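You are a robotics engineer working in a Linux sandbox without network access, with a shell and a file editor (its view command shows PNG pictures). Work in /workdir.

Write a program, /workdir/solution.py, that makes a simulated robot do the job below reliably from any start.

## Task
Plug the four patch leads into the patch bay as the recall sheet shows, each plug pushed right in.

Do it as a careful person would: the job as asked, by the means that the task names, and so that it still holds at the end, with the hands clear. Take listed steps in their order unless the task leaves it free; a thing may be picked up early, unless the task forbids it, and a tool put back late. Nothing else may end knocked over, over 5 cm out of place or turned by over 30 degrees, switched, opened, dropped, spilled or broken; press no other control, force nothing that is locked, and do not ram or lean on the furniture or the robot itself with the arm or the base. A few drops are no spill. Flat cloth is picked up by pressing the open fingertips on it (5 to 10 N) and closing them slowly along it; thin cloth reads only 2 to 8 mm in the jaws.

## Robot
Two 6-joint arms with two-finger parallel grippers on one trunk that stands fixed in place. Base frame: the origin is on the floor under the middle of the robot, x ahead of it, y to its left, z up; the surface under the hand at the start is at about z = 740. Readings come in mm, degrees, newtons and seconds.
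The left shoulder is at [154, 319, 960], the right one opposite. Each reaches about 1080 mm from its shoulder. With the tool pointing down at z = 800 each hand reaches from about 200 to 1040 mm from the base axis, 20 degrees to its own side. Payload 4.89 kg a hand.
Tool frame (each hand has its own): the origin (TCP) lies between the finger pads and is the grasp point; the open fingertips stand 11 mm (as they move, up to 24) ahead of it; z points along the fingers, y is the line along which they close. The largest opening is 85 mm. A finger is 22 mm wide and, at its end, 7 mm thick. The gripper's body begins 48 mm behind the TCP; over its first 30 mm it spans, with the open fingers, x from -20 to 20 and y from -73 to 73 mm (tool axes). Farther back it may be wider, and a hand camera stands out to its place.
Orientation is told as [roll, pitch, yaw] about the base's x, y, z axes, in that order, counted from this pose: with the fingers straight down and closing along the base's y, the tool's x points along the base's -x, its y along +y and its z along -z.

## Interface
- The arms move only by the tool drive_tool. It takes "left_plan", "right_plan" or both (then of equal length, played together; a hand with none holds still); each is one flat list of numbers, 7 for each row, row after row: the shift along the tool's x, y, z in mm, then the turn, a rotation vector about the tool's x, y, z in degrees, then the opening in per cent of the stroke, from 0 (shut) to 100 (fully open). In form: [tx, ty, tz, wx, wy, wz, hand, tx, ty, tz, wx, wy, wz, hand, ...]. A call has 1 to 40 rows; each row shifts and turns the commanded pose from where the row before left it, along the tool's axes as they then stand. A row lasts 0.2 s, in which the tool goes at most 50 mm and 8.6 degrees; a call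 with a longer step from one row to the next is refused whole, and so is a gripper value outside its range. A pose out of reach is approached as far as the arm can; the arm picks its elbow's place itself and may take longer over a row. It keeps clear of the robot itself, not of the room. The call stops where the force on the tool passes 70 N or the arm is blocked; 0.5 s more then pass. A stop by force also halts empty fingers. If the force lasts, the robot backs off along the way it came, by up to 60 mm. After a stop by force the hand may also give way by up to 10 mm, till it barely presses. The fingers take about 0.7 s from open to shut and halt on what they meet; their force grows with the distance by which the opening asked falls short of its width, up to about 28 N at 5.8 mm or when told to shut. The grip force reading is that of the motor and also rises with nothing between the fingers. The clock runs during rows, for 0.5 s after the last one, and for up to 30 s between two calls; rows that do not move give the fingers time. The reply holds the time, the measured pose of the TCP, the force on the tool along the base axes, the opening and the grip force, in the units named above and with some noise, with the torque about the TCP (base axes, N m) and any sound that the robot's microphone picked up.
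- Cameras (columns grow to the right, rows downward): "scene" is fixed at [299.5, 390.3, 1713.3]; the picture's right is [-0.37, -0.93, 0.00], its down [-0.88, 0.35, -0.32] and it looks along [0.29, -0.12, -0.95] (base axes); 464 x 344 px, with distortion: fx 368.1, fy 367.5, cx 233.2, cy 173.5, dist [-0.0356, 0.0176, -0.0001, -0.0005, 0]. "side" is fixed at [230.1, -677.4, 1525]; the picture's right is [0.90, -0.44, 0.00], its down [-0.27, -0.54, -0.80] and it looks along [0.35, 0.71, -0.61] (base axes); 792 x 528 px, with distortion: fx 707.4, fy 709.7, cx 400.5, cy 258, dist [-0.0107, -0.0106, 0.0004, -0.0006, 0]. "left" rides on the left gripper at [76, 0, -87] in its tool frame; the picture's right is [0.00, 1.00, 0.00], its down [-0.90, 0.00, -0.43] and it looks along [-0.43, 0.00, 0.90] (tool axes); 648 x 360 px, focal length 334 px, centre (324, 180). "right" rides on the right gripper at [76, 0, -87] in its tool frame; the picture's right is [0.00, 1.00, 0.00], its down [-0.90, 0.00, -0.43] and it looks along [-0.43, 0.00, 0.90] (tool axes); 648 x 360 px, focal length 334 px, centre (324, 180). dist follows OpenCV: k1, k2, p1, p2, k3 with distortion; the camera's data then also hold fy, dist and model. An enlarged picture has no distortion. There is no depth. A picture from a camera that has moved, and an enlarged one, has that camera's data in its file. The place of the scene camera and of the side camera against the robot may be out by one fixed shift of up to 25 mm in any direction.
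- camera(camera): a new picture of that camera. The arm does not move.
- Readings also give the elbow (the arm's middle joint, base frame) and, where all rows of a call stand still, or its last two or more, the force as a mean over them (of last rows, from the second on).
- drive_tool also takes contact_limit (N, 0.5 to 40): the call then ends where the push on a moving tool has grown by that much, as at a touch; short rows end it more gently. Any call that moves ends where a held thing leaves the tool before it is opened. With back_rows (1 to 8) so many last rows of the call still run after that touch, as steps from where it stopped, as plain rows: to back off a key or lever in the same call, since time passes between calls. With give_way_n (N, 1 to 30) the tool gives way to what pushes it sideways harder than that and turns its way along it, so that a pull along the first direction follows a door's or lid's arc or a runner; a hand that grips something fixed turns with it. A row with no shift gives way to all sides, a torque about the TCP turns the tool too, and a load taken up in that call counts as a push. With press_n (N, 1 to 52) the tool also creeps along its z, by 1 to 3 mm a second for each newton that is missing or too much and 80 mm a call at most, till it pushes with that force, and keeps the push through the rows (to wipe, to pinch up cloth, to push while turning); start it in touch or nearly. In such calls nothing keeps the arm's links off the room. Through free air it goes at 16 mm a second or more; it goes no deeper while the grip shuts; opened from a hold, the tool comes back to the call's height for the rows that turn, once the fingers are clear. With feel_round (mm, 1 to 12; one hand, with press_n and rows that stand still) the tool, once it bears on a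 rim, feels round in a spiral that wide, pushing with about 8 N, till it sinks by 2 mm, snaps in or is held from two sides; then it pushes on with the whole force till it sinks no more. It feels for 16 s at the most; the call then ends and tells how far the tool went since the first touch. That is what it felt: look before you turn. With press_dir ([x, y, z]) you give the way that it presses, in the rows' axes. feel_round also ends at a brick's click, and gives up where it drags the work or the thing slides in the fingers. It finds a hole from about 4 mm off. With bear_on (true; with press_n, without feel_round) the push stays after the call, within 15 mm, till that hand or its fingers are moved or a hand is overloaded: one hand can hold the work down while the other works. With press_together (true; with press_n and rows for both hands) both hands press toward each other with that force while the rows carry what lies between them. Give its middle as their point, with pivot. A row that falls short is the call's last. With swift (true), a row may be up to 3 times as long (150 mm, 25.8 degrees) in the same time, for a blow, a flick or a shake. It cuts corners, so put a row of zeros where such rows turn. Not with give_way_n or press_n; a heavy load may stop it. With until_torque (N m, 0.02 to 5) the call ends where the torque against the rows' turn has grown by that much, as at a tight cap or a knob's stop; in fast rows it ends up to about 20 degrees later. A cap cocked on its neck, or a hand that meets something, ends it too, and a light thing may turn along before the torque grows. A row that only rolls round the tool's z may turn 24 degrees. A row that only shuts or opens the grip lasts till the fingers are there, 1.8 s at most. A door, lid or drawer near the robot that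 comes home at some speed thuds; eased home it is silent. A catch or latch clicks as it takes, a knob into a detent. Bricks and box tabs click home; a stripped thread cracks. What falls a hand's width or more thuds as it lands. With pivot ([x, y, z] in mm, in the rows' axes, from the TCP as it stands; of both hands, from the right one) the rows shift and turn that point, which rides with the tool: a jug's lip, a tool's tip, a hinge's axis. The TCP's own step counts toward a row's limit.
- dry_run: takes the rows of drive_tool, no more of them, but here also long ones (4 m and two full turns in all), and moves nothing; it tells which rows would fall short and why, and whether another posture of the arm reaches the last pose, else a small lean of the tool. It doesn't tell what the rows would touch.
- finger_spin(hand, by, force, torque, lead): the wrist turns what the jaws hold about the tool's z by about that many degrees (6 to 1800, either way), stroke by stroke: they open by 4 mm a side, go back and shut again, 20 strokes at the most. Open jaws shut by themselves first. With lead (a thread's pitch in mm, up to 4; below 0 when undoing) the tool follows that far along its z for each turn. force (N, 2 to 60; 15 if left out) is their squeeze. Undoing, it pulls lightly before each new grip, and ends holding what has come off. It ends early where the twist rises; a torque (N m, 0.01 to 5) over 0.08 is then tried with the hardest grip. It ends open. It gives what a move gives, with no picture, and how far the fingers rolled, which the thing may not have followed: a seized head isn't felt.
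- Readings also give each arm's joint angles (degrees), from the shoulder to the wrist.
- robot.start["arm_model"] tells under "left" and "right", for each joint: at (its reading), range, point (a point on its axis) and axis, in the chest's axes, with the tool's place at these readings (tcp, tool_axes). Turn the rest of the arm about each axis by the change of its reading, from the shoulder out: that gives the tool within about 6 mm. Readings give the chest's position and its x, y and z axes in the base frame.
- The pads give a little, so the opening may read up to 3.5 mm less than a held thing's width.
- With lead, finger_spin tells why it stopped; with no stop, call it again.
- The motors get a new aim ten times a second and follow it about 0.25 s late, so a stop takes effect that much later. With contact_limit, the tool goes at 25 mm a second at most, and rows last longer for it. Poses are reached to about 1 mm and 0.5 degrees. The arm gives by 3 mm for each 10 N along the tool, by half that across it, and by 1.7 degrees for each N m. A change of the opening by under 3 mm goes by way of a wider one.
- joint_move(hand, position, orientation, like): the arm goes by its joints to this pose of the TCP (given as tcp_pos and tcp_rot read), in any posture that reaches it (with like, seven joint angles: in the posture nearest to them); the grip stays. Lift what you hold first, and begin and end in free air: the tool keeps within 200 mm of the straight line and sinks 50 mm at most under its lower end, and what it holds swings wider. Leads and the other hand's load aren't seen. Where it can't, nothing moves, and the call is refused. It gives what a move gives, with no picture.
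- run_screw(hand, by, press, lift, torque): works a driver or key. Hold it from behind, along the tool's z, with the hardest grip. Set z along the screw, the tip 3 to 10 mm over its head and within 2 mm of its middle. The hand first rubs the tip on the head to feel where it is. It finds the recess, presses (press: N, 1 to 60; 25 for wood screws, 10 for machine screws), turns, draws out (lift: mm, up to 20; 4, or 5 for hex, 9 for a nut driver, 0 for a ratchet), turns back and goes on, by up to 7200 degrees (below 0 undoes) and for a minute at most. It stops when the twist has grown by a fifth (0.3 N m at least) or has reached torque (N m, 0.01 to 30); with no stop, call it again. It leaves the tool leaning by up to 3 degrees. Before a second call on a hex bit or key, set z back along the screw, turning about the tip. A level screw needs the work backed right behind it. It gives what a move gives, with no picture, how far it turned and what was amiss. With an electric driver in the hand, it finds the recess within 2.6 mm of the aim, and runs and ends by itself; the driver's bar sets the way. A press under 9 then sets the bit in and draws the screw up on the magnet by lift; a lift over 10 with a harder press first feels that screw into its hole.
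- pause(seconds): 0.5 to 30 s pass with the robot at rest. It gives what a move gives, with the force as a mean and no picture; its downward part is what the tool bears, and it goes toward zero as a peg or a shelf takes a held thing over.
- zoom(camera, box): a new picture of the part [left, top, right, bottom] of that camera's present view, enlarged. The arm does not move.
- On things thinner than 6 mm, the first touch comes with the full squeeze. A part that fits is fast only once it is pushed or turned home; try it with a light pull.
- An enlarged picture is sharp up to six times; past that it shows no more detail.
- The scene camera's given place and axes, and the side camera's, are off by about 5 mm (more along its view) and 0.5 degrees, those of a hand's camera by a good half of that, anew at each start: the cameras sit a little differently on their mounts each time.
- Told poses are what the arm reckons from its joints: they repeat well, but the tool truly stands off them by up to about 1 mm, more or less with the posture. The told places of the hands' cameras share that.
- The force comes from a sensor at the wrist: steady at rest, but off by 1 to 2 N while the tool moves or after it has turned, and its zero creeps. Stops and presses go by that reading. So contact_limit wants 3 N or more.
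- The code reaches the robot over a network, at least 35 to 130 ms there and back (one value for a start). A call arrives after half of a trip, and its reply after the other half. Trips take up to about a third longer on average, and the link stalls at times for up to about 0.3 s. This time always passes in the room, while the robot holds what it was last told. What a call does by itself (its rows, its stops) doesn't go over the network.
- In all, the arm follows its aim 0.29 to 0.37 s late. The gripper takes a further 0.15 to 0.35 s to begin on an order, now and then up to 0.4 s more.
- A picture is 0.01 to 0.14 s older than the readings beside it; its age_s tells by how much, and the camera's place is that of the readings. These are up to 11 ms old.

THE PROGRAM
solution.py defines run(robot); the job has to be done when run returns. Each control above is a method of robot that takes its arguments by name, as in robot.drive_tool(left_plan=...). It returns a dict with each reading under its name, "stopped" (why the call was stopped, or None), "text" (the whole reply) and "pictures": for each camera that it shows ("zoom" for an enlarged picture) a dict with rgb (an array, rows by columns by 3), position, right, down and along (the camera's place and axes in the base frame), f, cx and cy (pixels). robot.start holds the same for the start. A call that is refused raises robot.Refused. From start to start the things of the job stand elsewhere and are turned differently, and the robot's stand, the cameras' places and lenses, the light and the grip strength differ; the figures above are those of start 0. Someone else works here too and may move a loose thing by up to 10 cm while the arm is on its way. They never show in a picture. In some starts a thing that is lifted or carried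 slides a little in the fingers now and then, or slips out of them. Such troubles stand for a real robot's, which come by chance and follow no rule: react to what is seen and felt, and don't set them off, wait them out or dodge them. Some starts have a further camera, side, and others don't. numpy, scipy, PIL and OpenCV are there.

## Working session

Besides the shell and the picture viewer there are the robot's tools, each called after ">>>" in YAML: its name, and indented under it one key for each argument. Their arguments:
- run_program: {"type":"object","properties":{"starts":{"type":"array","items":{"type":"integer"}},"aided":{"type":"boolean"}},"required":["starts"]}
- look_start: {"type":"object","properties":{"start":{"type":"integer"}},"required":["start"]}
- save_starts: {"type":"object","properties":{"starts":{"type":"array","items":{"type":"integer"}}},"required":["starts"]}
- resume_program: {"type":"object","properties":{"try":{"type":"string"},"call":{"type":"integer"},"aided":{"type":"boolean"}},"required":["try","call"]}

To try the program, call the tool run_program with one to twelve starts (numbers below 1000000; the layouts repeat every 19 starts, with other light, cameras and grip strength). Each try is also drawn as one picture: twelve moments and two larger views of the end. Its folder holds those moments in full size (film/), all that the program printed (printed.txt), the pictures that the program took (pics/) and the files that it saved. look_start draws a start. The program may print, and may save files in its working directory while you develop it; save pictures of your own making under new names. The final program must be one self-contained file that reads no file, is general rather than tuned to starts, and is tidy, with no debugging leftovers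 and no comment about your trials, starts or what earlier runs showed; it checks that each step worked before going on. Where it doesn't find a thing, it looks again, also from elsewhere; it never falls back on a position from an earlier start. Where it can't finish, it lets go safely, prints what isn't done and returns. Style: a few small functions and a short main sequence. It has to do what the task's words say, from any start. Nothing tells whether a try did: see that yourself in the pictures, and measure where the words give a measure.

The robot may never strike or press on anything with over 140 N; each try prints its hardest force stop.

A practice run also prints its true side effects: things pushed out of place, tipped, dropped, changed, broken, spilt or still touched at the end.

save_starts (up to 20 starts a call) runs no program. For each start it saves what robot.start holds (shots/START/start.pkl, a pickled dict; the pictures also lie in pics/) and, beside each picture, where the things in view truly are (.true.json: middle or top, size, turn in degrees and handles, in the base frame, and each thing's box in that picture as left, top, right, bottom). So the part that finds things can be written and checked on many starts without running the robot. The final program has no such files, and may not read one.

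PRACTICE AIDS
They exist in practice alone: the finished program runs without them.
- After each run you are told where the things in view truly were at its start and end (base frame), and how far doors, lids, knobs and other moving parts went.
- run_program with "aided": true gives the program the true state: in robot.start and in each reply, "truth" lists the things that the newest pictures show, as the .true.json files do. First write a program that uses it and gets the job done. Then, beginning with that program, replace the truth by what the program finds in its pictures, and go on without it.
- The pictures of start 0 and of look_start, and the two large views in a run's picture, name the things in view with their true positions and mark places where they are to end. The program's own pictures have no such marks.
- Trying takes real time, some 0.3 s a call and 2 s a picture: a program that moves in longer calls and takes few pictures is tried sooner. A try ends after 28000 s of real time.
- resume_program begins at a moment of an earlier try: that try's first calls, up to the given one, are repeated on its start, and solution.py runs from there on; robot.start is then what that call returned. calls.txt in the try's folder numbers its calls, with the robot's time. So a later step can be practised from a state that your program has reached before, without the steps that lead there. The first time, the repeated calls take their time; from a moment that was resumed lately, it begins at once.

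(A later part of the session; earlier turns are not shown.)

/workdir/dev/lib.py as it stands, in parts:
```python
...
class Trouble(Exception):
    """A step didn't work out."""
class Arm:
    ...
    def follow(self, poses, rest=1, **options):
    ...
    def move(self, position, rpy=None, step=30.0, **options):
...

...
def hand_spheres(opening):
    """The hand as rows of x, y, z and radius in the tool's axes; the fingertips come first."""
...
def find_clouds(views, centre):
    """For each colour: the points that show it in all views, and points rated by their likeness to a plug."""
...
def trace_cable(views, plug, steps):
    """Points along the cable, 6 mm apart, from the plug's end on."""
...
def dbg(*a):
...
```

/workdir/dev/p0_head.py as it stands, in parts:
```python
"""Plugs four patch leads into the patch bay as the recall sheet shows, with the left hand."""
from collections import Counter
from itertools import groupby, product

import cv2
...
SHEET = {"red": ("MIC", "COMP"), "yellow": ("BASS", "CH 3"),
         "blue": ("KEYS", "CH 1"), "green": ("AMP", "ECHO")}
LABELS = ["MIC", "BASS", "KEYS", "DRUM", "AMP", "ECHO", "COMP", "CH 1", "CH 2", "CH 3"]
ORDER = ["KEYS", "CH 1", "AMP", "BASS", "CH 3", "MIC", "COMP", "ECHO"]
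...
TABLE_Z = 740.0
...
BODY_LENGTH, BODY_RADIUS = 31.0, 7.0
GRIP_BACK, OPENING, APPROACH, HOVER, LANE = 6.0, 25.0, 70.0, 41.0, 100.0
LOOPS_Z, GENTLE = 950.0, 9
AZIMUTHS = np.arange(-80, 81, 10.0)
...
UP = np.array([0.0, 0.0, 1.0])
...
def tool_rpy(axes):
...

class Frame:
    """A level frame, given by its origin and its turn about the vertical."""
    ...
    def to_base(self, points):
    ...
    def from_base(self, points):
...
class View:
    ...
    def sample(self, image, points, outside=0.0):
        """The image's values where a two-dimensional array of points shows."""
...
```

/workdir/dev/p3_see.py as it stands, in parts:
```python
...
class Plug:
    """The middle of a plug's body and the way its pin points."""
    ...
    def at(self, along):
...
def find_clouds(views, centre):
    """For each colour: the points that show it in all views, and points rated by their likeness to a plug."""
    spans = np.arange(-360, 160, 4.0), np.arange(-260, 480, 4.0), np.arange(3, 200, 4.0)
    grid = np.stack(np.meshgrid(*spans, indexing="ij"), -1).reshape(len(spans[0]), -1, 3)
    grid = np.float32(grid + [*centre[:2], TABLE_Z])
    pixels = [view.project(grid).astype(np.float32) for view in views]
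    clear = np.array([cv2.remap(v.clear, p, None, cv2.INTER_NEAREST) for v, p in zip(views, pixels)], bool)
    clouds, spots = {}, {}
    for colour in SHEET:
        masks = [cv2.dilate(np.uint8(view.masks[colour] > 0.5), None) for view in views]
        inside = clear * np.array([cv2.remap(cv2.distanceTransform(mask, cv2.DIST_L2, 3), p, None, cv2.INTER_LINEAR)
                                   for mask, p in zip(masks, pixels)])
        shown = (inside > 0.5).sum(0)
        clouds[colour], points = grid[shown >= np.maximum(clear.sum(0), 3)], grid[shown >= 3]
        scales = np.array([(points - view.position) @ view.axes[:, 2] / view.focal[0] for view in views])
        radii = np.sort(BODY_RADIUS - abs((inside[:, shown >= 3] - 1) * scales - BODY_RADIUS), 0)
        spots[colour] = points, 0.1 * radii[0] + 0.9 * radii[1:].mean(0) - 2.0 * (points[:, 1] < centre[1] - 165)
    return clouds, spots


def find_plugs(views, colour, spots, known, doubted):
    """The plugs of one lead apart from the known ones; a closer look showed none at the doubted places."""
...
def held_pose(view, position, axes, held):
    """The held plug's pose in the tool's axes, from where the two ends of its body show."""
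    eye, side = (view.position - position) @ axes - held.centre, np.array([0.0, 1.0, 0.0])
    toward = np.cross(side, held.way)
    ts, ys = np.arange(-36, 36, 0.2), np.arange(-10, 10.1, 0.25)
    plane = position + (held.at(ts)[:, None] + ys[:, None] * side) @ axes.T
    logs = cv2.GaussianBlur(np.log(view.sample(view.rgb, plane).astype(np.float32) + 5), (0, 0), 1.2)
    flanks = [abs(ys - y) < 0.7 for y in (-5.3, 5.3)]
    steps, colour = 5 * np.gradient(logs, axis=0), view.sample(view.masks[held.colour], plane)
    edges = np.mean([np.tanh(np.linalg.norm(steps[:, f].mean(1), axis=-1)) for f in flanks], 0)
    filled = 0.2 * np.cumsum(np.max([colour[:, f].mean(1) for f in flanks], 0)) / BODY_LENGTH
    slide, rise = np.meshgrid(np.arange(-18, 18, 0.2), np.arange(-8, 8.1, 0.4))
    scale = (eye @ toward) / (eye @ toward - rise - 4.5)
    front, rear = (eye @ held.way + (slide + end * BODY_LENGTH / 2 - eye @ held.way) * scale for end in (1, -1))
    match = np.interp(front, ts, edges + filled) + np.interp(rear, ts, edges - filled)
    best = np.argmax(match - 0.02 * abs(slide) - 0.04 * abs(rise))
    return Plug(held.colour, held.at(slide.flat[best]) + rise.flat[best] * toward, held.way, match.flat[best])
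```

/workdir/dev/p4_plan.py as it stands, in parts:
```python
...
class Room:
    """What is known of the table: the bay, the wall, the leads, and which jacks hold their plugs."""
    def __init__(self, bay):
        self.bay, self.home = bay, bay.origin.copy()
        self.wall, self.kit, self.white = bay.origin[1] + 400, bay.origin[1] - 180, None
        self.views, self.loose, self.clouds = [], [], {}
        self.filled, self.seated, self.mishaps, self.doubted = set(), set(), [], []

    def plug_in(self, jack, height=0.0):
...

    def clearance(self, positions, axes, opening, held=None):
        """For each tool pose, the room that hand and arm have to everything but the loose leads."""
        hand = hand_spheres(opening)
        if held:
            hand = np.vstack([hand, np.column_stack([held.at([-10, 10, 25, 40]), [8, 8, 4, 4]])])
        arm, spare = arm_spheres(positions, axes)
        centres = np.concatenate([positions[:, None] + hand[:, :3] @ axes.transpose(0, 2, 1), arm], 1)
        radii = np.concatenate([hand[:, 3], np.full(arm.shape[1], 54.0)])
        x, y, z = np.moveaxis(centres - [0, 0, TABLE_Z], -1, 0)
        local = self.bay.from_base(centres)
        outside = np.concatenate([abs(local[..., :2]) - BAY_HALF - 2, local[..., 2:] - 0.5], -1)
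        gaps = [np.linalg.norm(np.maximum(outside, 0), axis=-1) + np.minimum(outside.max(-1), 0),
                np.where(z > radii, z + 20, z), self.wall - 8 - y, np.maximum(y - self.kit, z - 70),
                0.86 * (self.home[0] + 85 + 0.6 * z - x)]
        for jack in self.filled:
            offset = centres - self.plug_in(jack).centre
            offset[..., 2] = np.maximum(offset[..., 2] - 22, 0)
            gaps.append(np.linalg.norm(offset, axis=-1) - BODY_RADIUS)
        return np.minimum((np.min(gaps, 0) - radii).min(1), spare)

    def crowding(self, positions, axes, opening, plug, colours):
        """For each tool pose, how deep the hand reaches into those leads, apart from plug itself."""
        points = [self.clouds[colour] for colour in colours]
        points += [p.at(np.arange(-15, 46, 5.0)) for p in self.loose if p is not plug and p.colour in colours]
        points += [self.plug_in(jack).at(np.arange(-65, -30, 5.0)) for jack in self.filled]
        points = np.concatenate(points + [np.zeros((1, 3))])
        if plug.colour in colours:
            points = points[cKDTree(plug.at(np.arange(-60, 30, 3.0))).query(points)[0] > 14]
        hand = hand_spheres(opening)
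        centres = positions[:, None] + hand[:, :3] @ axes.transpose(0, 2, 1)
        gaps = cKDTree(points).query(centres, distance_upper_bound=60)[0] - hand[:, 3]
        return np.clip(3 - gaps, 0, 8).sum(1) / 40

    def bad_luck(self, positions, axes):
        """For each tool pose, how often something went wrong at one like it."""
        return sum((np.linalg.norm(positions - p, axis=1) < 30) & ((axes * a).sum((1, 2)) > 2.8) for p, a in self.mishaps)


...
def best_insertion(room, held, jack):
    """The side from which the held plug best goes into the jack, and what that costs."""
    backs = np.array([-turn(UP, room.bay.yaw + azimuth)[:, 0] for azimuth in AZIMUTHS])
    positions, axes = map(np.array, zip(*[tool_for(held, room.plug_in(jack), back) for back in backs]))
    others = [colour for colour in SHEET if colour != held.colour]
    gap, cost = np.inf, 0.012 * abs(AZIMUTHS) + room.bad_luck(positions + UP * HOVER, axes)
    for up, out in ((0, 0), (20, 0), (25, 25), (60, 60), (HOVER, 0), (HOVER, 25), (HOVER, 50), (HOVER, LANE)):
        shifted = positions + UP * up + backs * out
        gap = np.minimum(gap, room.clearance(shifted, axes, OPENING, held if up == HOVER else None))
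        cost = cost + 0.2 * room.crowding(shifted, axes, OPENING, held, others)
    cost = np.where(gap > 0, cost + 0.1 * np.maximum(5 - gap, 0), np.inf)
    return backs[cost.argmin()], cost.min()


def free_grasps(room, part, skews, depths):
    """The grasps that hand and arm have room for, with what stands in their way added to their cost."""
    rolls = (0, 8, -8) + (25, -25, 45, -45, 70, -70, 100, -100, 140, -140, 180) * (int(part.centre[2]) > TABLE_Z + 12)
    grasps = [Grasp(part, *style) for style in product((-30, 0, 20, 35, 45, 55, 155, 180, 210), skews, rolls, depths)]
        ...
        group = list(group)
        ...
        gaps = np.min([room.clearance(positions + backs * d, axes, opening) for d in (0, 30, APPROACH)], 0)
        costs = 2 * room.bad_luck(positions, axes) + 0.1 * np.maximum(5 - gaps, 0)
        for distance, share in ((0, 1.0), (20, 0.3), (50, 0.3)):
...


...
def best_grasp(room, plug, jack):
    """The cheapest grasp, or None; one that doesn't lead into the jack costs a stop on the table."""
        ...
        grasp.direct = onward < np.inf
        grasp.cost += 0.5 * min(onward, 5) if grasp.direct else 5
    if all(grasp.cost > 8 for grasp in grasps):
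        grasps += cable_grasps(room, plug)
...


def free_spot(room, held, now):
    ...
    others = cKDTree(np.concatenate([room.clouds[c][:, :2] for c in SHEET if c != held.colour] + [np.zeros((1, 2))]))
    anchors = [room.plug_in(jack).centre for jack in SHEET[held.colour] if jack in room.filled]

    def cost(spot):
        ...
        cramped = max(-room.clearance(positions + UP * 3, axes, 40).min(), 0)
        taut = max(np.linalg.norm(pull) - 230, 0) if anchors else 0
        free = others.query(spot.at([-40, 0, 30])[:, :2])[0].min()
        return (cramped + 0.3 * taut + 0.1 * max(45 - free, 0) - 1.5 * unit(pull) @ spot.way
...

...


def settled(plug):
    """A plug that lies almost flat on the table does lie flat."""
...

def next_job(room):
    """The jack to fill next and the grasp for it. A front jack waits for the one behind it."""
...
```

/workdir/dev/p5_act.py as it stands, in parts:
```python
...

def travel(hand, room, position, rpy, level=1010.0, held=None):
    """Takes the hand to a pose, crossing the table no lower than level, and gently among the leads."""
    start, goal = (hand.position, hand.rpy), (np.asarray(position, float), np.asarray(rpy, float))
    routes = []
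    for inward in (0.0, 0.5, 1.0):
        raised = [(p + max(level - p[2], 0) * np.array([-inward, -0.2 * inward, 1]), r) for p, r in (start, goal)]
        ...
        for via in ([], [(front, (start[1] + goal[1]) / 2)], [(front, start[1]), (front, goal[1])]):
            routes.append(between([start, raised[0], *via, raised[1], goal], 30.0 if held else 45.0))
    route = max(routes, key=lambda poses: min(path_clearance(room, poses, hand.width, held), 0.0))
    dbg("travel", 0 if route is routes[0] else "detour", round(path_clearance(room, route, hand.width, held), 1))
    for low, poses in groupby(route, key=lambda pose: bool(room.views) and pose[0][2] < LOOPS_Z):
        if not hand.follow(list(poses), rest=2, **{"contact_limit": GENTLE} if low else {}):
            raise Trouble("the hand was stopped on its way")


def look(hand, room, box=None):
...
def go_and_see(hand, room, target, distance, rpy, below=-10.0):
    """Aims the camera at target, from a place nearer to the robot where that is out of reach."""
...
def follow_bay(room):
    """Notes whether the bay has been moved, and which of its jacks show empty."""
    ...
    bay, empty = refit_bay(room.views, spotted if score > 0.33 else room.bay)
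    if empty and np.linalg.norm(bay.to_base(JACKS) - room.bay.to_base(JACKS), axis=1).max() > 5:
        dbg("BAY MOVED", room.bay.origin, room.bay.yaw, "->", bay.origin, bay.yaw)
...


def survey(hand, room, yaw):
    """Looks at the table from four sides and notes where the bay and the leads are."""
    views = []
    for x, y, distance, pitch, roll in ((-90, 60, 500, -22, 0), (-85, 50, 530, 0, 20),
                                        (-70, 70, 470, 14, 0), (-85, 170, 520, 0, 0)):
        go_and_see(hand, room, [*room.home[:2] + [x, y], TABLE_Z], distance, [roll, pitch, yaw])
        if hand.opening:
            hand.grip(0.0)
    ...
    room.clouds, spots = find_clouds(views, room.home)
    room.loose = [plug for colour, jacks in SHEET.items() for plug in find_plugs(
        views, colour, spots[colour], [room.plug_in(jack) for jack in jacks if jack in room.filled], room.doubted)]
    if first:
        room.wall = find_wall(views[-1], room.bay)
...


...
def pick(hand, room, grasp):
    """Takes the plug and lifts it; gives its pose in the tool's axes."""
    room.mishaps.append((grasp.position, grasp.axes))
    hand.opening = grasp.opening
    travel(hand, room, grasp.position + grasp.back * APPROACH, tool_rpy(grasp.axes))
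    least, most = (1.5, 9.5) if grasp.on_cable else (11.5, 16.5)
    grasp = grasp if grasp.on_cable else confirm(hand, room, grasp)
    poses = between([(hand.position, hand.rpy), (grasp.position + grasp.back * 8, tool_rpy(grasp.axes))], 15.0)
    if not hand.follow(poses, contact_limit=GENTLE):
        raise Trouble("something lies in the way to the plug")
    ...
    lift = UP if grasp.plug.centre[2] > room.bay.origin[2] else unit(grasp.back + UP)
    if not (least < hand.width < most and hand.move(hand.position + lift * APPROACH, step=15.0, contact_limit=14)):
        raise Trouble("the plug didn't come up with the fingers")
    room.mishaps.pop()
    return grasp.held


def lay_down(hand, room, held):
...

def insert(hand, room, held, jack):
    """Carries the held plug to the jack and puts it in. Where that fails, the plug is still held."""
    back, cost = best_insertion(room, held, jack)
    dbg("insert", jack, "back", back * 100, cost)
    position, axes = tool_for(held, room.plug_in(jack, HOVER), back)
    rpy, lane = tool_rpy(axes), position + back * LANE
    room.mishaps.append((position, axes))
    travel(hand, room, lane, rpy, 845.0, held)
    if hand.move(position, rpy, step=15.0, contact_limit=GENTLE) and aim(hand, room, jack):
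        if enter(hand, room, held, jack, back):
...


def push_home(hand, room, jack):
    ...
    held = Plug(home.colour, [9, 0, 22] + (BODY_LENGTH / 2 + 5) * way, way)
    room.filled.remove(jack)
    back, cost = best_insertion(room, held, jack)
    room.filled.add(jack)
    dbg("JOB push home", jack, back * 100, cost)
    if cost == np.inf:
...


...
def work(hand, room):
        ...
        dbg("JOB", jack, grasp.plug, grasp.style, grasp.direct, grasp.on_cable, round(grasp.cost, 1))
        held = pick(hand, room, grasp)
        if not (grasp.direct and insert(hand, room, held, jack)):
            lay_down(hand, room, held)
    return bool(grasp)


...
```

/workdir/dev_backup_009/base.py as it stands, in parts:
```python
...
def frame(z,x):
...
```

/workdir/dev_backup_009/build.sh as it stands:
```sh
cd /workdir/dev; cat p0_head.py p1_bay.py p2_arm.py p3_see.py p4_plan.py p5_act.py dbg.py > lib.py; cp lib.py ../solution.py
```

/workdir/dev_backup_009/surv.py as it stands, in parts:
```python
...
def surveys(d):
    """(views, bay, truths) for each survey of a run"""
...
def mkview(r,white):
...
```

View /workdir/dev/m.png

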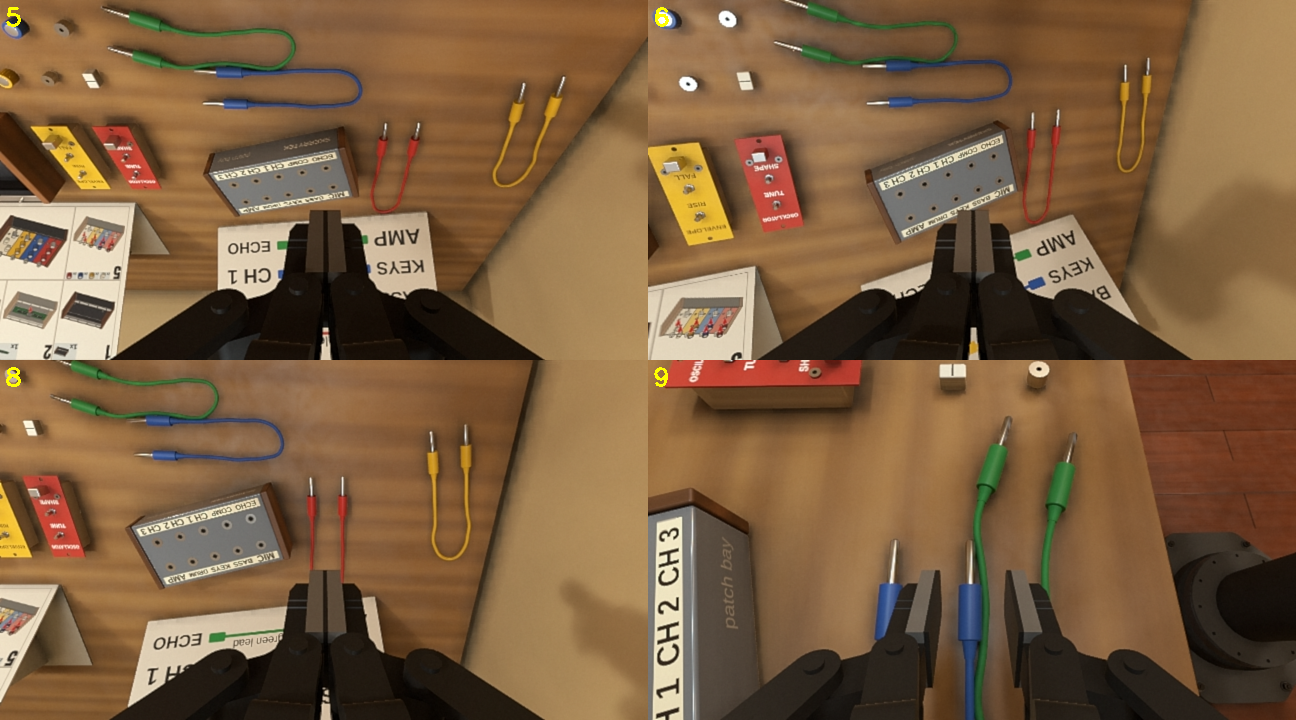

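```bash
cd /workdir/dev && cp -r ../dev ../dev_backup_011 && python3 - <<'EOF'
import re
def sub(f, a, b, n=1):
    s = open(f).read(); assert s.count(a) >= 1, (f, a); open(f, 'w').write(s.replace(a, b) if n == 0 else s.replace(a, b, n))
sub('p0_head.py', 'from collections import Counter\n', 'from collections import Counter\nfrom copy import copy\n')
sub('p0_head.py', '''GRIP_BACK, OPENING, APPROACH, HOVER, LANE = 6.0, 25.0, 70.0, 41.0, 100.0
LOOPS_Z, GENTLE = 950.0, 9''', '''GRIP_BACK, OPENING, APPROACH, HOVER = 6.0, 25.0, 70.0, 41.0
LOOPS_Z, HANG_Z, HANG_AHEAD, GENTLE = 950.0, 1000.0, 65.0, 9''')
# seeing
sub('p3_see.py', '''    best = np.argmax(match - 0.02 * abs(slide) - 0.04 * abs(rise))
    return Plug(held.colour, held.at(slide.flat[best]) + rise.flat[best] * toward, held.way, match.flat[best])
''', '''    best = np.argmax(match - 0.02 * abs(slide) - 0.04 * abs(rise))
    trusted = rise.flat[best] - np.clip(rise.flat[best] / 2, -2, 2)
    return Plug(held.colour, held.at(slide.flat[best]) + trusted * toward, held.way, match.flat[best])


def hanging_side(view, frame, colour):
    """How far to the left of the hand's frame the lead hangs down."""
    ys, zs = np.meshgrid(np.arange(-90, 91, 1.0), np.arange(-170, -60, 2.0))
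    shown = view.sample(view.masks[colour], frame.to_base(np.stack([HANG_AHEAD + 0 * ys, ys, zs], -1)))
    return ys[0, cv2.dilate(shown, np.ones((1, 11))).mean(0).argmax()]
''')
sub('p3_see.py', '''        spots[colour] = points, 0.1 * radii[0] + 0.9 * radii[1:].mean(0) - 2.0 * (points[:, 1] < centre[1] - 165)
''', '''        x, y, _ = (points - centre).T
        on_kit, on_sheet = y < -165, (x > 75) & (y < 200)
        spots[colour] = points, 0.1 * radii[0] + 0.9 * radii[1:].mean(0) - 2.0 * on_kit - 9.0 * on_sheet
''')
# planning
sub('p4_plan.py', '''    def clearance(self, positions''', '''    def without(self, jack):
        room = copy(self)
        room.filled = self.filled - {jack}
        return room

    def tied(self, colour):
        """The jacks that hold a plug of that lead."""
        return [jack for jack in SHEET[colour] if jack in self.filled]

    def lane(self, colour):
        """How far ahead of its jack a plug starts its straight way in."""
        return 100.0 if self.tied(colour) else 200.0

    def clearance(self, positions''')
sub('p4_plan.py', '''        hand = hand_spheres(opening)
        centres = positions[:, None] + hand[:, :3] @ axes.transpose(0, 2, 1)
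        gaps = cKDTree(points)''', '''        between_jaws = [[x, y, 19, 1] for x in (-7, 0, 7) for y in (-9, 9)]
        hand = np.vstack([hand_spheres(opening)] + [between_jaws] * 8)
        centres = positions[:, None] + hand[:, :3] @ axes.transpose(0, 2, 1)
        gaps = cKDTree(points)''')
sub('p4_plan.py', '''    for up, out in ((0, 0), (20, 0), (25, 25), (60, 60), (HOVER, 0), (HOVER, 25), (HOVER, 50), (HOVER, LANE)):
''', '''    for up, out in [(0, 0), (20, 0), (25, 25), (60, 60)] + [(HOVER, d) for d in (0, 25, 50, room.lane(held.colour))]:
''')
sub('p4_plan.py', '''        grasp.cost += 0.5 * min(onward, 5) if grasp.direct else 5
''', '''        grasp.cost += 0.5 * min(onward, 5) if grasp.direct else 5 + 3 * len(room.tied(plug.colour))
''')
sub('p4_plan.py', '''    anchors = [room.plug_in(jack).centre for jack in SHEET[held.colour] if jack in room.filled]
''', '''    anchors = [room.plug_in(jack).centre for jack in room.tied(held.colour)]
''')
sub('p4_plan.py', '''        taut = max(np.linalg.norm(pull) - 230, 0) if anchors else 0
''', '''        taut = max(np.linalg.norm(pull) - 230, abs(room.bay.from_base(spot.centre)[1]) - 40, 0) if anchors else 0
''')
s = open('p4_plan.py').read()
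s = s[:s.index('def next_job')] + '''def lead_jobs(room, colour, jack):
    """The ways to go on with a lead, each a cost, a jack and a grasp.

    Where its second plug can't be taken well, one way is to pull the first and put it in anew.
    """
    grasps = [best_grasp(room, settled(plug), jack) for plug in room.loose if plug.colour == colour]
    jobs = [(grasp.cost + 16 * (1 - grasp.plug.quality), jack, grasp) for grasp in grasps if grasp]
    for first in room.tied(colour) if all(job[0] > 7 for job in jobs) else []:
        grasp = best_grasp(room.without(first), room.plug_in(first), first)
        jobs += [(grasp.cost + 6, first, grasp)] if grasp and grasp.direct else []
    for c, j, g in jobs: dbg("  option", g.plug, j, g.style, g.direct, g.on_cable, round(c, 2))
    return jobs


def next_job(room):
    """The jack to fill next and the grasp for it. A front jack waits for the one behind it."""
    def delay(jack):
        behind = LABELS[LABELS.index(jack) % 5]
        return 12 * ORDER.index(jack) + 160 * (behind != jack and behind in ORDER and behind not in room.seated)

    best = (np.inf, None, None)
    for colour, jacks in sorted(SHEET.items(), key=lambda lead: delay(lead[1][0])):
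        empty = [jack for jack in jacks if jack not in room.filled]
        if empty and min(map(delay, jacks)) < best[0]:
            jobs = lead_jobs(room, colour, empty[0])
            cost, jack, grasp = min(jobs, key=lambda job: job[0], default=(np.inf, jacks[0], None))
            best = min(best, (delay(jack) + cost, jack, grasp), key=lambda job: job[0])
    return best[1:]
'''
open('p4_plan.py', 'w').write(s)
# acting
sub('p5_act.py', '''def travel(hand, room, position, rpy, level=1010.0, held=None):
    """Takes the hand to a pose, crossing the table no lower than level, and gently among the leads."""
    start, goal = (hand.position, hand.rpy), (np.asarray(position, float), np.asarray(rpy, float))
    routes = []
''', '''def route_to(hand, room, goal, level, held):
    """A way to the goal pose that crosses the table no lower than level."""
    start, routes = (hand.position, hand.rpy), []
''')
sub('p5_act.py', '''    for low, poses in groupby(route, key=lambda pose: bool(room.views) and pose[0][2] < LOOPS_Z):
        if not hand.follow(list(poses), rest=2, **{"contact_limit": GENTLE} if low else {}):
            raise Trouble("the hand was stopped on its way")
''', '''    return route


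def travel(hand, room, position, rpy, level=1010.0, held=None):
    """Takes the hand to a pose, gently among the leads. It goes on after a touch that doesn't last."""
    for _ in range(3):
        route = route_to(hand, room, (np.asarray(position, float), np.asarray(rpy, float)), level, held)
        if all(hand.follow(list(poses), rest=2, **{"contact_limit": GENTLE} if low else {})
               for low, poses in groupby(route, key=lambda pose: bool(room.views) and pose[0][2] < LOOPS_Z)):
            return
        if np.linalg.norm(hand.force) > 6:
            break
    raise Trouble("the hand was stopped on its way")
''')
sub('p5_act.py', '''    views = []
    for x, y, distance, pitch, roll in ((-90, 60, 500, -22, 0), (-85, 50, 530, 0, 20),
                                        (-70, 70, 470, 14, 0), (-85, 170, 520, 0, 0)):
        go_and_see(hand, room, [*room.home[:2] + [x, y], TABLE_Z], distance, [roll, pitch, yaw])
''', '''    views, near = [], sum(plug.centre[0] > room.home[0] - 200 for plug in room.loose)
    middle = room.home[:2] - [45 * (near + len(room.filled) < len(ORDER)), 0]
    for x, y, distance, pitch, roll in ((-90, 60, 500, -22, 0), (-85, 50, 530, 0, 20),
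                                        (-70, 70, 470, 14, 0), (-85, 170, 520, 0, 0)):
        go_and_see(hand, room, [*middle + [x, y], TABLE_Z], distance, [roll, pitch, yaw])
''')
sub('p5_act.py', '''    room.loose = [plug for colour, jacks in SHEET.items() for plug in find_plugs(
        views, colour, spots[colour], [room.plug_in(jack) for jack in jacks if jack in room.filled], room.doubted)]
''', '''    room.loose = [plug for colour in SHEET for plug in find_plugs(
        views, colour, spots[colour], [room.plug_in(jack) for jack in room.tied(colour)], room.doubted)]
''')
sub('p5_act.py', '''    room.mishaps.append((grasp.position, grasp.axes))
    hand.opening = grasp.opening
''', '''    hand.opening = grasp.opening
''')
sub('p5_act.py', '''step=15.0, contact_limit=14)):
        raise Trouble("the plug didn't come up with the fingers")
    room.mishaps.pop()
''', '''step=15.0, contact_limit=18)):
        raise Trouble("the plug didn't come up with the fingers")
''')
sub('p5_act.py', '''def insert(hand, room, held, jack):
    """Carries the held plug to the jack and puts it in. Where that fails, the plug is still held."""
''', '''def let_down(hand, room, held, lane, rpy):
    """Lifts the lead till its other plug hangs, and sets that down beside the lane, in front of the bay."""
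    travel(hand, room, [*lane[:2], HANG_Z], rpy, HANG_Z + 30, held)
    here = Frame(hand.position, rpy[2])
    side = hanging_side(look(hand, room), here, held.colour)
    passing = room.bay.from_base(here.to_base([HANG_AHEAD, 0, 0]))[1]
    spot = room.bay.to_base([-130, np.clip(passing - 50 * np.sign(passing - 0.3 * side), -50, 50), 0])
    dbg("hanging", side, passing, room.bay.from_base(spot))
    hand.move(hand.position + (spot - here.to_base([HANG_AHEAD, side, 0])) * [1, 1, 0], rpy, step=15.0, rest=3)
    hand.move(hand.position - UP * (HANG_Z - LOOPS_Z), rpy, step=15.0, contact_limit=GENTLE)


def insert(hand, room, held, jack):
    """Carries the held plug to the jack and puts it in. Where that fails, the plug is still held."""
''')
sub('p5_act.py', '''    rpy, lane = tool_rpy(axes), position + back * LANE
    room.mishaps.append((position, axes))
    travel(hand, room, lane, rpy, 845.0, held)
''', '''    rpy, lane = tool_rpy(axes), position + back * room.lane(held.colour)
    room.mishaps.append((position, axes))
    if room.tied(held.colour):
        travel(hand, room, lane, rpy, 845.0, held)
    else:
        let_down(hand, room, held, lane, rpy)
        hand.move(lane, rpy, step=15.0, contact_limit=GENTLE)
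''')
sub('p5_act.py', '''    room.filled.remove(jack)
    back, cost = best_insertion(room, held, jack)
    room.filled.add(jack)
''', '''    back, cost = best_insertion(room.without(jack), held, jack)
''')
sub('p5_act.py', '''        held = pick(hand, room, grasp)
        if not (grasp.direct and insert(hand, room, held, jack)):
            lay_down(hand, room, held)
''', '''        room.mishaps.append((grasp.position, grasp.axes))
        room.seated.discard(jack)
        held = pick(hand, room, grasp)
        room.filled.discard(jack)
        if not (grasp.direct and any(insert(hand, room, held, jack) for _ in range(2))):
            lay_down(hand, room, held)
''')
EOF
sh build.sh; sed -n '/^def insert/,/^def push_home/p' p5_act.py; cat build.sh
```

```text
def insert(hand, room, held, jack):
    """Carries the held plug to the jack and puts it in. Where that fails, the plug is still held."""
    back, cost = best_insertion(room, held, jack)
    dbg("insert", jack, "back", back * 100, cost)
    position, axes = tool_for(held, room.plug_in(jack, HOVER), back)
    rpy, lane = tool_rpy(axes), position + back * room.lane(held.colour)
    room.mishaps.append((position, axes))
    if room.tied(held.colour):
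        travel(hand, room, lane, rpy, 845.0, held)
    else:
        let_down(hand, room, held, lane, rpy)
        hand.move(lane, rpy, step=15.0, contact_limit=GENTLE)
    if hand.move(position, rpy, step=15.0, contact_limit=GENTLE) and aim(hand, room, jack):
        if enter(hand, room, held, jack, back):
            room.mishaps.pop()
            return True
        hand.move(position, rpy, step=8.0, contact_limit=14)
    dbg("TROUBLE no entry")
    if hand.width < 11.5 or not hand.move(lane, rpy, step=15.0, contact_limit=GENTLE):
        raise Trouble("the plug was lost at the jack")
    return False


def push_home(hand, room, jack):
cd /workdir/dev; cat p0_head.py p1_bay.py p2_arm.py p3_see.py p4_plan.py p5_act.py dbg.py > lib.py; cp lib.py ../solution.py
```

```bash
cd /workdir/dev && cat > ed.py <<'EOF'
def sub(f, a, b, n=1):
    s = open(f).read(); assert s.count(a) >= 1, (f, a); open(f, 'w').write(s.replace(a, b) if n == 0 else s.replace(a, b, n))
def tail(f, a, b):
    s = open(f).read(); open(f, 'w').write(s[:s.index(a)] + b)
def func(f, name, b):
    import re
    s = open(f).read(); m = re.search(r'^(def|class) ' + name + r'\b.*?(?=^\S|\Z)(?<=\n)', s, re.S | re.M)
    i = m.start(); n = re.search(r'\n\n\n(?=\S)|\Z', s[i:]); open(f, 'w').write(s[:i] + b.strip('\n') + (s[i + n.start():] or '\n'))
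EOF
python3 - <<'EOF'
from ed import *
sub('p4_plan.py', '''        self.filled, self.seated, self.mishaps, self.doubted = set(), set(), [], []
''', '''        self.filled, self.seated, self.doubted = set(), set(), []
        self.tried, self.last = {colour: [] for colour in SHEET}, None
''')
sub('p4_plan.py', '''    def bad_luck(self, positions, axes):
        """For each tool pose, how often something went wrong at one like it."""
        return sum((np.linalg.norm(positions - p, axis=1) < 30) & ((axes * a).sum((1, 2)) > 2.8) for p, a in self.mishaps)
''', '''    def repeats(self, positions, axes, colour):
        """For each tool pose, how often one like it has been tried with that lead."""
        return sum((np.linalg.norm(positions - p, axis=1) < 30) & ((axes * a).sum((1, 2)) > 2.8)
                   for p, a in self.tried[colour])
''')
sub('p4_plan.py', 'room.bad_luck(positions + UP * HOVER, axes)', 'room.repeats(positions + UP * HOVER, axes, held.colour)')
sub('p4_plan.py', 'room.bad_luck(positions, axes)', 'room.repeats(positions, axes, part.colour)')
tail('p4_plan.py', '''    best = (np.inf, None, None)
    for colour, jacks in sorted''', '''    best = (np.inf, None, None)
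    waiting = [(colour, jack) for colour in SHEET for jack in [j for j in SHEET[colour] if j not in room.filled][:1]]
    for colour, jack in sorted(waiting, key=lambda entry: delay(entry[1])):
        if delay(jack) < best[0] or colour == room.last:
            cost, jack, grasp = min(lead_jobs(room, colour, jack), key=lambda job: job[0], default=(np.inf, jack, None))
            best = min(best, (delay(jack) + cost, jack, grasp), key=lambda job: job[0])
    return best[1:]
''')
sub('p5_act.py', '''    dbg("insert", jack, "back", back * 100, cost)
''', '''    dbg("insert", jack, "back", back * 100, cost)
    if cost == np.inf:
        return False
''')
sub('p5_act.py', 'room.mishaps.append((position, axes))', 'room.tried[held.colour].append((position, axes))')
sub('p5_act.py', 'room.mishaps.pop()', 'room.tried[held.colour].pop()')
sub('p5_act.py', '''        room.mishaps.append((grasp.position, grasp.axes))
''', '''        room.last = grasp.plug.colour
        room.tried[room.last].append((grasp.position, grasp.axes))
''')
sub('p5_act.py', '30.0 if held else 45.0', '25.0 if held else 45.0')
EOF
grep -n mishaps p*.py; sh build.sh
cat > t15.py <<'EOF'
from surv import *
import time,lib,sys
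lib.dbg=lambda *a: print(*a)
def state(d,k,filled):
    R,bay,white,S=surveys('../runs/'+d); ns=S[k]
    L=[l for l in open('../runs/'+d+'/log.txt') if l.startswith('SURVEY')][k]
    room=Room(bay); room.white=white; room.wall=int(L.split()[2]); room.kit=int(L.split()[4]); room.views=[mkview(R[n-1],white) for n in ns]
    if filled is None: filled=[j for j in ORDER if "'"+j+"'" in L]
    room.filled=set(filled); room.seated=set(filled)
    t0=time.time(); follow_bay(room); room.clouds,spots=find_clouds(room.views,room.home)
    room.loose=[plug for colour in SHEET for plug in find_plugs(room.views, colour, spots[colour], [room.plug_in(jack) for jack in room.tied(colour)], room.doubted)]
    print(filled,room.loose,round(time.time()-t0,1)); return room
if __name__=='__main__':
  for a in sys.argv[1:]:
    d,k,*last=a.split(':'); room=state(d,int(k),None); room.last=last[0] if last else None; t0=time.time()
    jack,g=next_job(room); print('->',jack,g and (g.position,tool_rpy(g.axes),g.style),round(time.time()-t0,1))
EOF
python3 t15.py 010_start13:0 011_start1:6:red 011_start0:5:yellow 011_start1:3:green 2>&1 | cut -c1-260
```

```text
bay 0.85 [-0.5 -0.3 -0.3] -0.0 {'MIC': 3, 'BASS': 3, 'KEYS': 4, 'DRUM': 4, 'AMP': 4, 'ECHO': 4, 'COMP': 4, 'CH 1': 4, 'CH 2': 4, 'CH 3': 4}
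[] [<red [807.8 337.6 746.4] [-100.   -4.    6.] q0.98>, <red [808.4 289.4 746.4] [-100.   -2.    5.] q0.97>, <yellow [740.7 469.6 747.3] [-98. -13. -11.] q0.94>, <yellow [731.2 516.7 747.3] [-98. -12. -13.] q0.91>, <blue [679.4  80.1 746.6] [  -2. -100.    3.
  option <blue [679.4  80.1 747. ] [  -2. -100.    0.] q0.99> KEYS (45, 0, 0, 6.3) True False 0.86
  option <blue [728.5  78.3 747. ] [  -1. -100.   -0.] q0.97> KEYS (45, 0, 0, 6.3) True False 1.34
-> KEYS (array([679.8,  95.3, 765.4]), array([ 0. , 45. , 88.7]), (45, 0, 0, 6.3)) 0.8
bay 0.53 [-0.8  0.   1.4] 0.0 {'DRUM': 4, 'ECHO': 4, 'COMP': 4, 'CH 2': 3}
['KEYS', 'CH 1', 'AMP', 'BASS', 'CH 3', 'MIC'] [<red [731.3 353.9 751.1] [-91. -15.  38.] q0.76>, <green [680.7 173.7 767.7] [-65. -49. -58.] q0.99>] 4.3
  option <red [731.3 353.9 751.1] [-91. -15.  38.] q0.76> COMP (45, 0, -8, 14.0) False True 11.85
  option <red [781.8 305.1 804.1] [  -0.   -0. -100.] q1.00> MIC (55, 0, 45, 8.5) True False 7.15
-> MIC (array([771.7, 315.2, 820.4]), array([  0., -35., -45.]), (55, 0, 45, 8.5)) 3.7
bay 0.68 [0.2 0.6 0.1] 0.0 {'MIC': 4, 'DRUM': 4, 'ECHO': 4, 'COMP': 4, 'CH 2': 4, 'CH 3': 4}
['KEYS', 'CH 1', 'AMP', 'BASS'] [<red [631.7 406.5 747.6] [-98. -12.  15.] q0.93>, <red [635.5 348.8 748.2] [-95. -22.  20.] q0.91>, <yellow [692.4 319.1 761.1] [-90.  -1. -44.] q0.76>] 6.1
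  option <yellow [692.4 319.1 761.1] [-90.  -1. -44.] q0.76> CH 3 (-30, 0, 0, 14.0) False True 11.87
  option <yellow [731.5 238.  805.4] [  -0.   -0. -100.] q1.00> BASS (45, 0, 25, 8.5) True False 6.52
-> BASS (array([716.8, 244.8, 820.6]), array([  0., -45., -25.]), (45, 0, 25, 8.5)) 3.2
BAY MOVED [757.1 232.  788.6] -2.1 -> [750.3 346.7 790. ] 2.2092241931641694
bay 0.37 [0. 0. 0.] 0.0 {'DRUM': 1}
['KEYS', 'CH 1', 'AMP'] [] 2.1
  option <green [775.1 273.6 805.5] [  -0.   -0. -100.] q1.00> AMP (45, 0, 0, 8.5) True False 6.09
-> AMP (array([758.9, 273.6, 820.7]), array([  0., -45.,   0.]), (45, 0, 0, 8.5)) 0.6
```

```bash
cd /workdir/dev && cat > t16.py <<'EOF'
from t15 import *
room=state('010_start13',0,None)
c=room.clouds['green']; print(len(c)); m=(abs(c[:,1]-90)<40)&(abs(c[:,0]-675)<15); print(c[m])
for p in room.loose:
    if p.colour=='green': print(p); print(trace_cable(room.views,p,26))
pts=np.array([[[x,y,743.] for x in np.arange(660,682,2.)] for y in np.arange(60,120,8.)])
for v in room.views: print((v.sample(v.masks['green'],pts)*9).astype(int))
EOF
python3 t16.py | cut -c1-200
```

```text
bay 0.85 [-0.5 -0.3 -0.3] -0.0 {'MIC': 3, 'BASS': 3, 'KEYS': 4, 'DRUM': 4, 'AMP': 4, 'ECHO': 4, 'COMP': 4, 'CH 1': 4, 'CH 2': 4, 'CH 3': 4}
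[] [<red [807.8 337.6 746.4] [-100.   -4.    6.] q0.98>, <red [808.4 289.4 746.4] [-100.   -2.    5.] q0.97>, <yellow [740.7 469.6 747.3] [-98. -13. -11.] q0.94>, <yellow [731.2 516.7 747.3] [-98. -12
675
[[671.   52.7 743. ]
 [671.   52.7 747. ]
 [671.   52.7 751. ]
 [671.   52.7 755. ]
 [671.   56.7 743. ]
 [671.   56.7 747. ]
 [671.   56.7 751. ]
 [671.   56.7 755. ]
 [671.   60.7 743. ]
 [671.   60.7 747. ]
 [671.   60.7 751. ]
 [671.   60.7 755. ]
 [671.   64.7 743. ]
 [671.   64.7 747. ]
 [671.   64.7 751. ]
 [671.   68.7 743. ]
 [671.   68.7 747. ]
 [671.   72.7 743. ]
 [671.   72.7 747. ]
 [671.   76.7 743. ]
 [671.   76.7 747. ]
 [671.   76.7 751. ]
 [671.   80.7 743. ]
 [671.   80.7 747. ]
 [671.   80.7 751. ]
 [671.   84.7 743. ]
 [671.   84.7 747. ]
 [671.   84.7 751. ]
 [671.   88.7 743. ]
 [671.   88.7 747. ]
 [671.   88.7 751. ]
 [671.   92.7 743. ]
 [671.   92.7 747. ]
 [671.   96.7 743. ]
 [671.   96.7 747. ]
 [671.  100.7 743. ]
 [671.  100.7 747. ]
 [671.  104.7 743. ]
 [671.  104.7 747. ]
 [675.   52.7 743. ]
 [675.   52.7 747. ]
 [675.   56.7 743. ]
 [675.   56.7 747. ]
 [675.   60.7 743. ]
 [675.   92.7 743. ]
 [675.   92.7 747. ]
 [675.   96.7 743. ]
 [675.   96.7 747. ]
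 [675.  100.7 743. ]
 [675.  100.7 747. ]
 [675.  104.7 743. ]
 [675.  104.7 747. ]
 [675.  104.7 751. ]
 [675.  108.7 743. ]
 [675.  108.7 747. ]
 [675.  108.7 751. ]
 [675.  112.7 743. ]
 [675.  112.7 747. ]
 [675.  112.7 751. ]
 [675.  116.7 743. ]
 [675.  116.7 747. ]
 [675.  116.7 751. ]
 [675.  120.7 743. ]
 [675.  120.7 747. ]
 [675.  120.7 751. ]
 [675.  124.7 743. ]
 [675.  124.7 747. ]
 [675.  124.7 751. ]
 [675.  128.7 743. ]
 [675.  128.7 747. ]
 [675.  128.7 751. ]
 [679.  116.7 743. ]
 [679.  120.7 743. ]
 [679.  120.7 747. ]
 [679.  124.7 743. ]
 [679.  124.7 747. ]
 [679.  128.7 743. ]
 [679.  128.7 747. ]]
<green [617.6  -3.2 746.3] [-32. -95.   1.] q1.00>
[[624.6  17.6 746.2]
 [626.5  23.3 746.2]
 [628.4  29.  746.1]
 [630.   34.8 746.1]
 [630.5  40.8 746.1]
 [632.2  46.5 746. ]
 [632.8  52.3 744.5]
 [633.4  58.3 744.1]
 [634.   64.2 743.7]
 [633.4  70.2 743.4]
 [632.8  76.1 743. ]
 [632.3  82.1 742.7]
 [631.8  88.1 742.4]
 [631.3  94.  742.1]
 [630.9 100.  741.8]
 [630.5 106.  741.6]
 [630.2 112.  741.4]
 [629.7 118.  741.1]
 [629.3 123.9 742. ]
 [628.9 129.8 742.9]
 [629.7 135.7 742.7]
 [630.4 141.5 741.2]
 [631.  147.4 740. ]
 [633.2 152.9 740. ]
 [636.8 157.6 741.3]
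 [641.3 160.8 743.6]
 [646.2 162.5 746.6]
 [650.8 163.  750.5]]
<green [663.3 -17.7 746.3] [-32. -95.   3.] q1.00>
[[670.3   3.1 745.6]
 [672.2   8.8 745.4]
 [673.9  14.6 745.2]
 [674.3  20.6 745. ]
 [674.7  26.6 744.9]
 [673.9  32.5 744.7]
 [674.4  38.5 744.5]
 [673.6  44.4 744.3]
 [672.8  50.4 744.2]
 [672.1  56.3 744. ]
 [671.3  62.3 743.8]
 [670.5  68.2 743.6]
 [671.   74.2 743.4]
 [671.4  80.2 743.3]
 [671.8  86.2 743.1]
 [672.3  92.2 742.9]
 [673.9  98.  742.7]
 [674.2 103.8 743.8]
 [674.6 109.7 744.8]
 [675.9 115.6 744.7]
 [677.  121.5 744.6]
 [676.9 127.3 743.3]
 [676.8 133.2 742. ]
 [675.5 139.1 741.9]
 [672.7 144.3 741.8]
 [669.  149.1 741.7]
 [664.8 153.3 741.6]
 [660.5 157.5 741.5]]
[[0 0 0 0 2 9 9 8 0 0 0]
 [0 0 0 0 2 9 9 2 0 0 0]
 [0 0 0 0 2 9 9 8 0 0 0]
 [0 0 0 0 3 8 9 9 0 0 0]
 [0 0 0 0 0 7 9 9 5 0 0]
 [0 0 0 0 0 3 9 9 9 2 0]
 [0 0 0 0 0 0 6 9 9 9 0]
 [0 0 0 0 0 0 0 7 9 9 6]]
[[0 0 0 0 0 9 9 4 0 0 0]
 [0 0 0 0 2 9 9 0 0 0 0]
 [0 0 0 0 1 8 9 0 0 0 0]
 [0 0 0 0 0 7 9 1 0 0 0]
 [0 0 0 0 0 4 9 4 0 0 0]
 [0 0 0 0 0 1 8 9 9 0 0]
 [0 0 0 0 0 0 6 9 9 0 0]
 [0 0 0 0 0 0 0 7 9 6 0]]
[[0 0 0 0 0 5 9 3 0 0 0]
 [0 0 0 0 0 6 9 0 0 0 0]
 [0 0 0 0 0 6 9 0 0 0 0]
 [0 0 0 0 0 2 9 0 0 0 0]
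 [0 0 0 0 0 0 8 3 0 0 0]
 [0 0 0 0 0 0 8 9 7 0 0]
 [0 0 0 0 0 0 0 8 7 0 0]
 [0 0 0 0 0 0 0 2 9 7 0]]
[[0 0 0 0 0 9 9 4 0 0 0]
 [0 0 0 0 0 9 9 0 0 0 0]
 [0 0 0 0 2 9 9 0 0 0 0]
 [0 0 0 0 0 8 9 4 0 0 0]
 [0 0 0 0 0 3 9 6 0 0 0]
 [0 0 0 0 0 2 8 9 9 0 0]
 [0 0 0 0 0 0 7 9 9 4 0]
 [0 0 0 0 0 0 0 4 9 5 0]]
```

```bash
cd /workdir/dev && python3 - <<'EOF'
from ed import *
sub('p4_plan.py', '''        points = [self.clouds[colour] for colour in colours]
        points += [p.at(np.arange(-15, 46, 5.0)) for p in self.loose if p is not plug and p.colour in colours]
        points += [self.plug_in(jack).at(np.arange(-65, -30, 5.0)) for jack in self.filled]
        points = np.concatenate(points + [np.zeros((1, 3))])
        if plug.colour in colours:
            points = points[cKDTree(plug.at(np.arange(-60, 30, 3.0))).query(points)[0] > 14]
''', '''        points = [np.zeros((1, 3))] + [self.plug_in(jack).at(np.arange(-65, -30, 5.0)) for jack in self.filled]
        for colour in colours:
            plugs = [other.at(np.arange(-15, 46, 5.0)) for other in self.loose if other.colour == colour]
            lead = np.concatenate([self.clouds[colour], *plugs])
            apart = cKDTree(plug.at(np.arange(-60, 46, 3.0))).query(lead)[0] > 14 * (colour == plug.colour)
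            points.append(lead[apart])
''')
sub('p4_plan.py', 'gaps = cKDTree(points).query', 'gaps = cKDTree(np.concatenate(points)).query')
sub('p5_act.py', 'if empty and np.linalg.norm', 'if sum(empty.values()) > 3 and np.linalg.norm')
EOF
sh build.sh; python3 t15.py 010_start13:0 010_start0:0 010_start1:0 2>&1 | cut -c1-200 | grep -v '^bay\|^\['
```

```text
  option <blue [679.4  80.1 747. ] [  -2. -100.    0.] q0.99> KEYS (45, 0, 0, 6.3) True False 1.75
  option <blue [728.5  78.3 747. ] [  -1. -100.   -0.] q0.97> KEYS (45, 0, 0, 6.3) True False 1.34
-> KEYS (array([728.6,  93.5, 765.4]), array([-0. , 45. , 89.6]), (45, 0, 0, 6.3)) 0.8
  option <blue [549.7 236.6 747. ] [-11. -99.  -0.] q0.99> KEYS (45, 0, 0, 6.3) True False 1.13
  option <blue [597.1 231.  747. ] [-11. -99.   0.] q0.98> KEYS (55, 30, 0, 6.3) True False 3.04
-> KEYS (array([551.4, 251.7, 765.4]), array([ 0. , 45. , 83.5]), (45, 0, 0, 6.3)) 0.6
  option <blue [636.7 160.8 747. ] [ 23. -97.  -0.] q0.97> KEYS (45, 0, 0, 6.3) True False 1.26
  option <blue [590.4 149.7 747. ] [ 20. -98.  -0.] q0.97> KEYS (45, 0, 0, 6.3) True False 1.79
-> KEYS (array([633.1, 175.5, 765.4]), array([ -0. ,  45. , 103.5]), (45, 0, 0, 6.3)) 0.6
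```

```bash
cd /workdir/dev && python3 - <<'EOF'
from ed import *
sub('p4_plan.py', '''        between_jaws = [[x, y, 19, 1] for x in (-7, 0, 7) for y in (-9, 9)]
        hand = np.vstack([hand_spheres(opening)] + [between_jaws] * 8)
''', '''        between_jaws = [[x, y, 22, 2] for x in (-7, 0, 7) for y in (-9, 9)]
        hand = np.vstack([between_jaws, hand_spheres(opening)])
''')
sub('p4_plan.py', '''        return np.clip(3 - gaps, 0, 8).sum(1) / 40
''', '''        return np.clip(3 - gaps, 0, 8) @ np.where(np.arange(len(hand)) < len(between_jaws), 0.4, 0.025)
''')
EOF
sh build.sh; python3 t15.py 010_start13:0 010_start0:0 010_start1:0 2>&1 | cut -c1-200 | grep -v '^bay\|^\['
```

```text
  option <blue [679.4  80.1 747. ] [  -2. -100.    0.] q0.99> KEYS (45, -15, 0, 6.3) True False 3.26
  option <blue [728.5  78.3 747. ] [  -1. -100.   -0.] q0.97> KEYS (45, 0, 0, 6.3) True False 1.42
-> KEYS (array([728.6,  93.5, 765.4]), array([-0. , 45. , 89.6]), (45, 0, 0, 6.3)) 0.8
  option <blue [549.7 236.6 747. ] [-11. -99.  -0.] q0.99> KEYS (45, 0, 0, 6.3) True False 1.18
  option <blue [597.1 231.  747. ] [-11. -99.   0.] q0.98> KEYS (55, 30, 0, 6.3) True False 3.21
-> KEYS (array([551.4, 251.7, 765.4]), array([ 0. , 45. , 83.5]), (45, 0, 0, 6.3)) 0.7
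  option <blue [636.7 160.8 747. ] [ 23. -97.  -0.] q0.97> KEYS (45, 0, 0, 6.3) True False 1.26
  option <blue [590.4 149.7 747. ] [ 20. -98.  -0.] q0.97> KEYS (45, 0, 0, 6.3) True False 1.79
-> KEYS (array([633.1, 175.5, 765.4]), array([ -0. ,  45. , 103.5]), (45, 0, 0, 6.3)) 0.7
```

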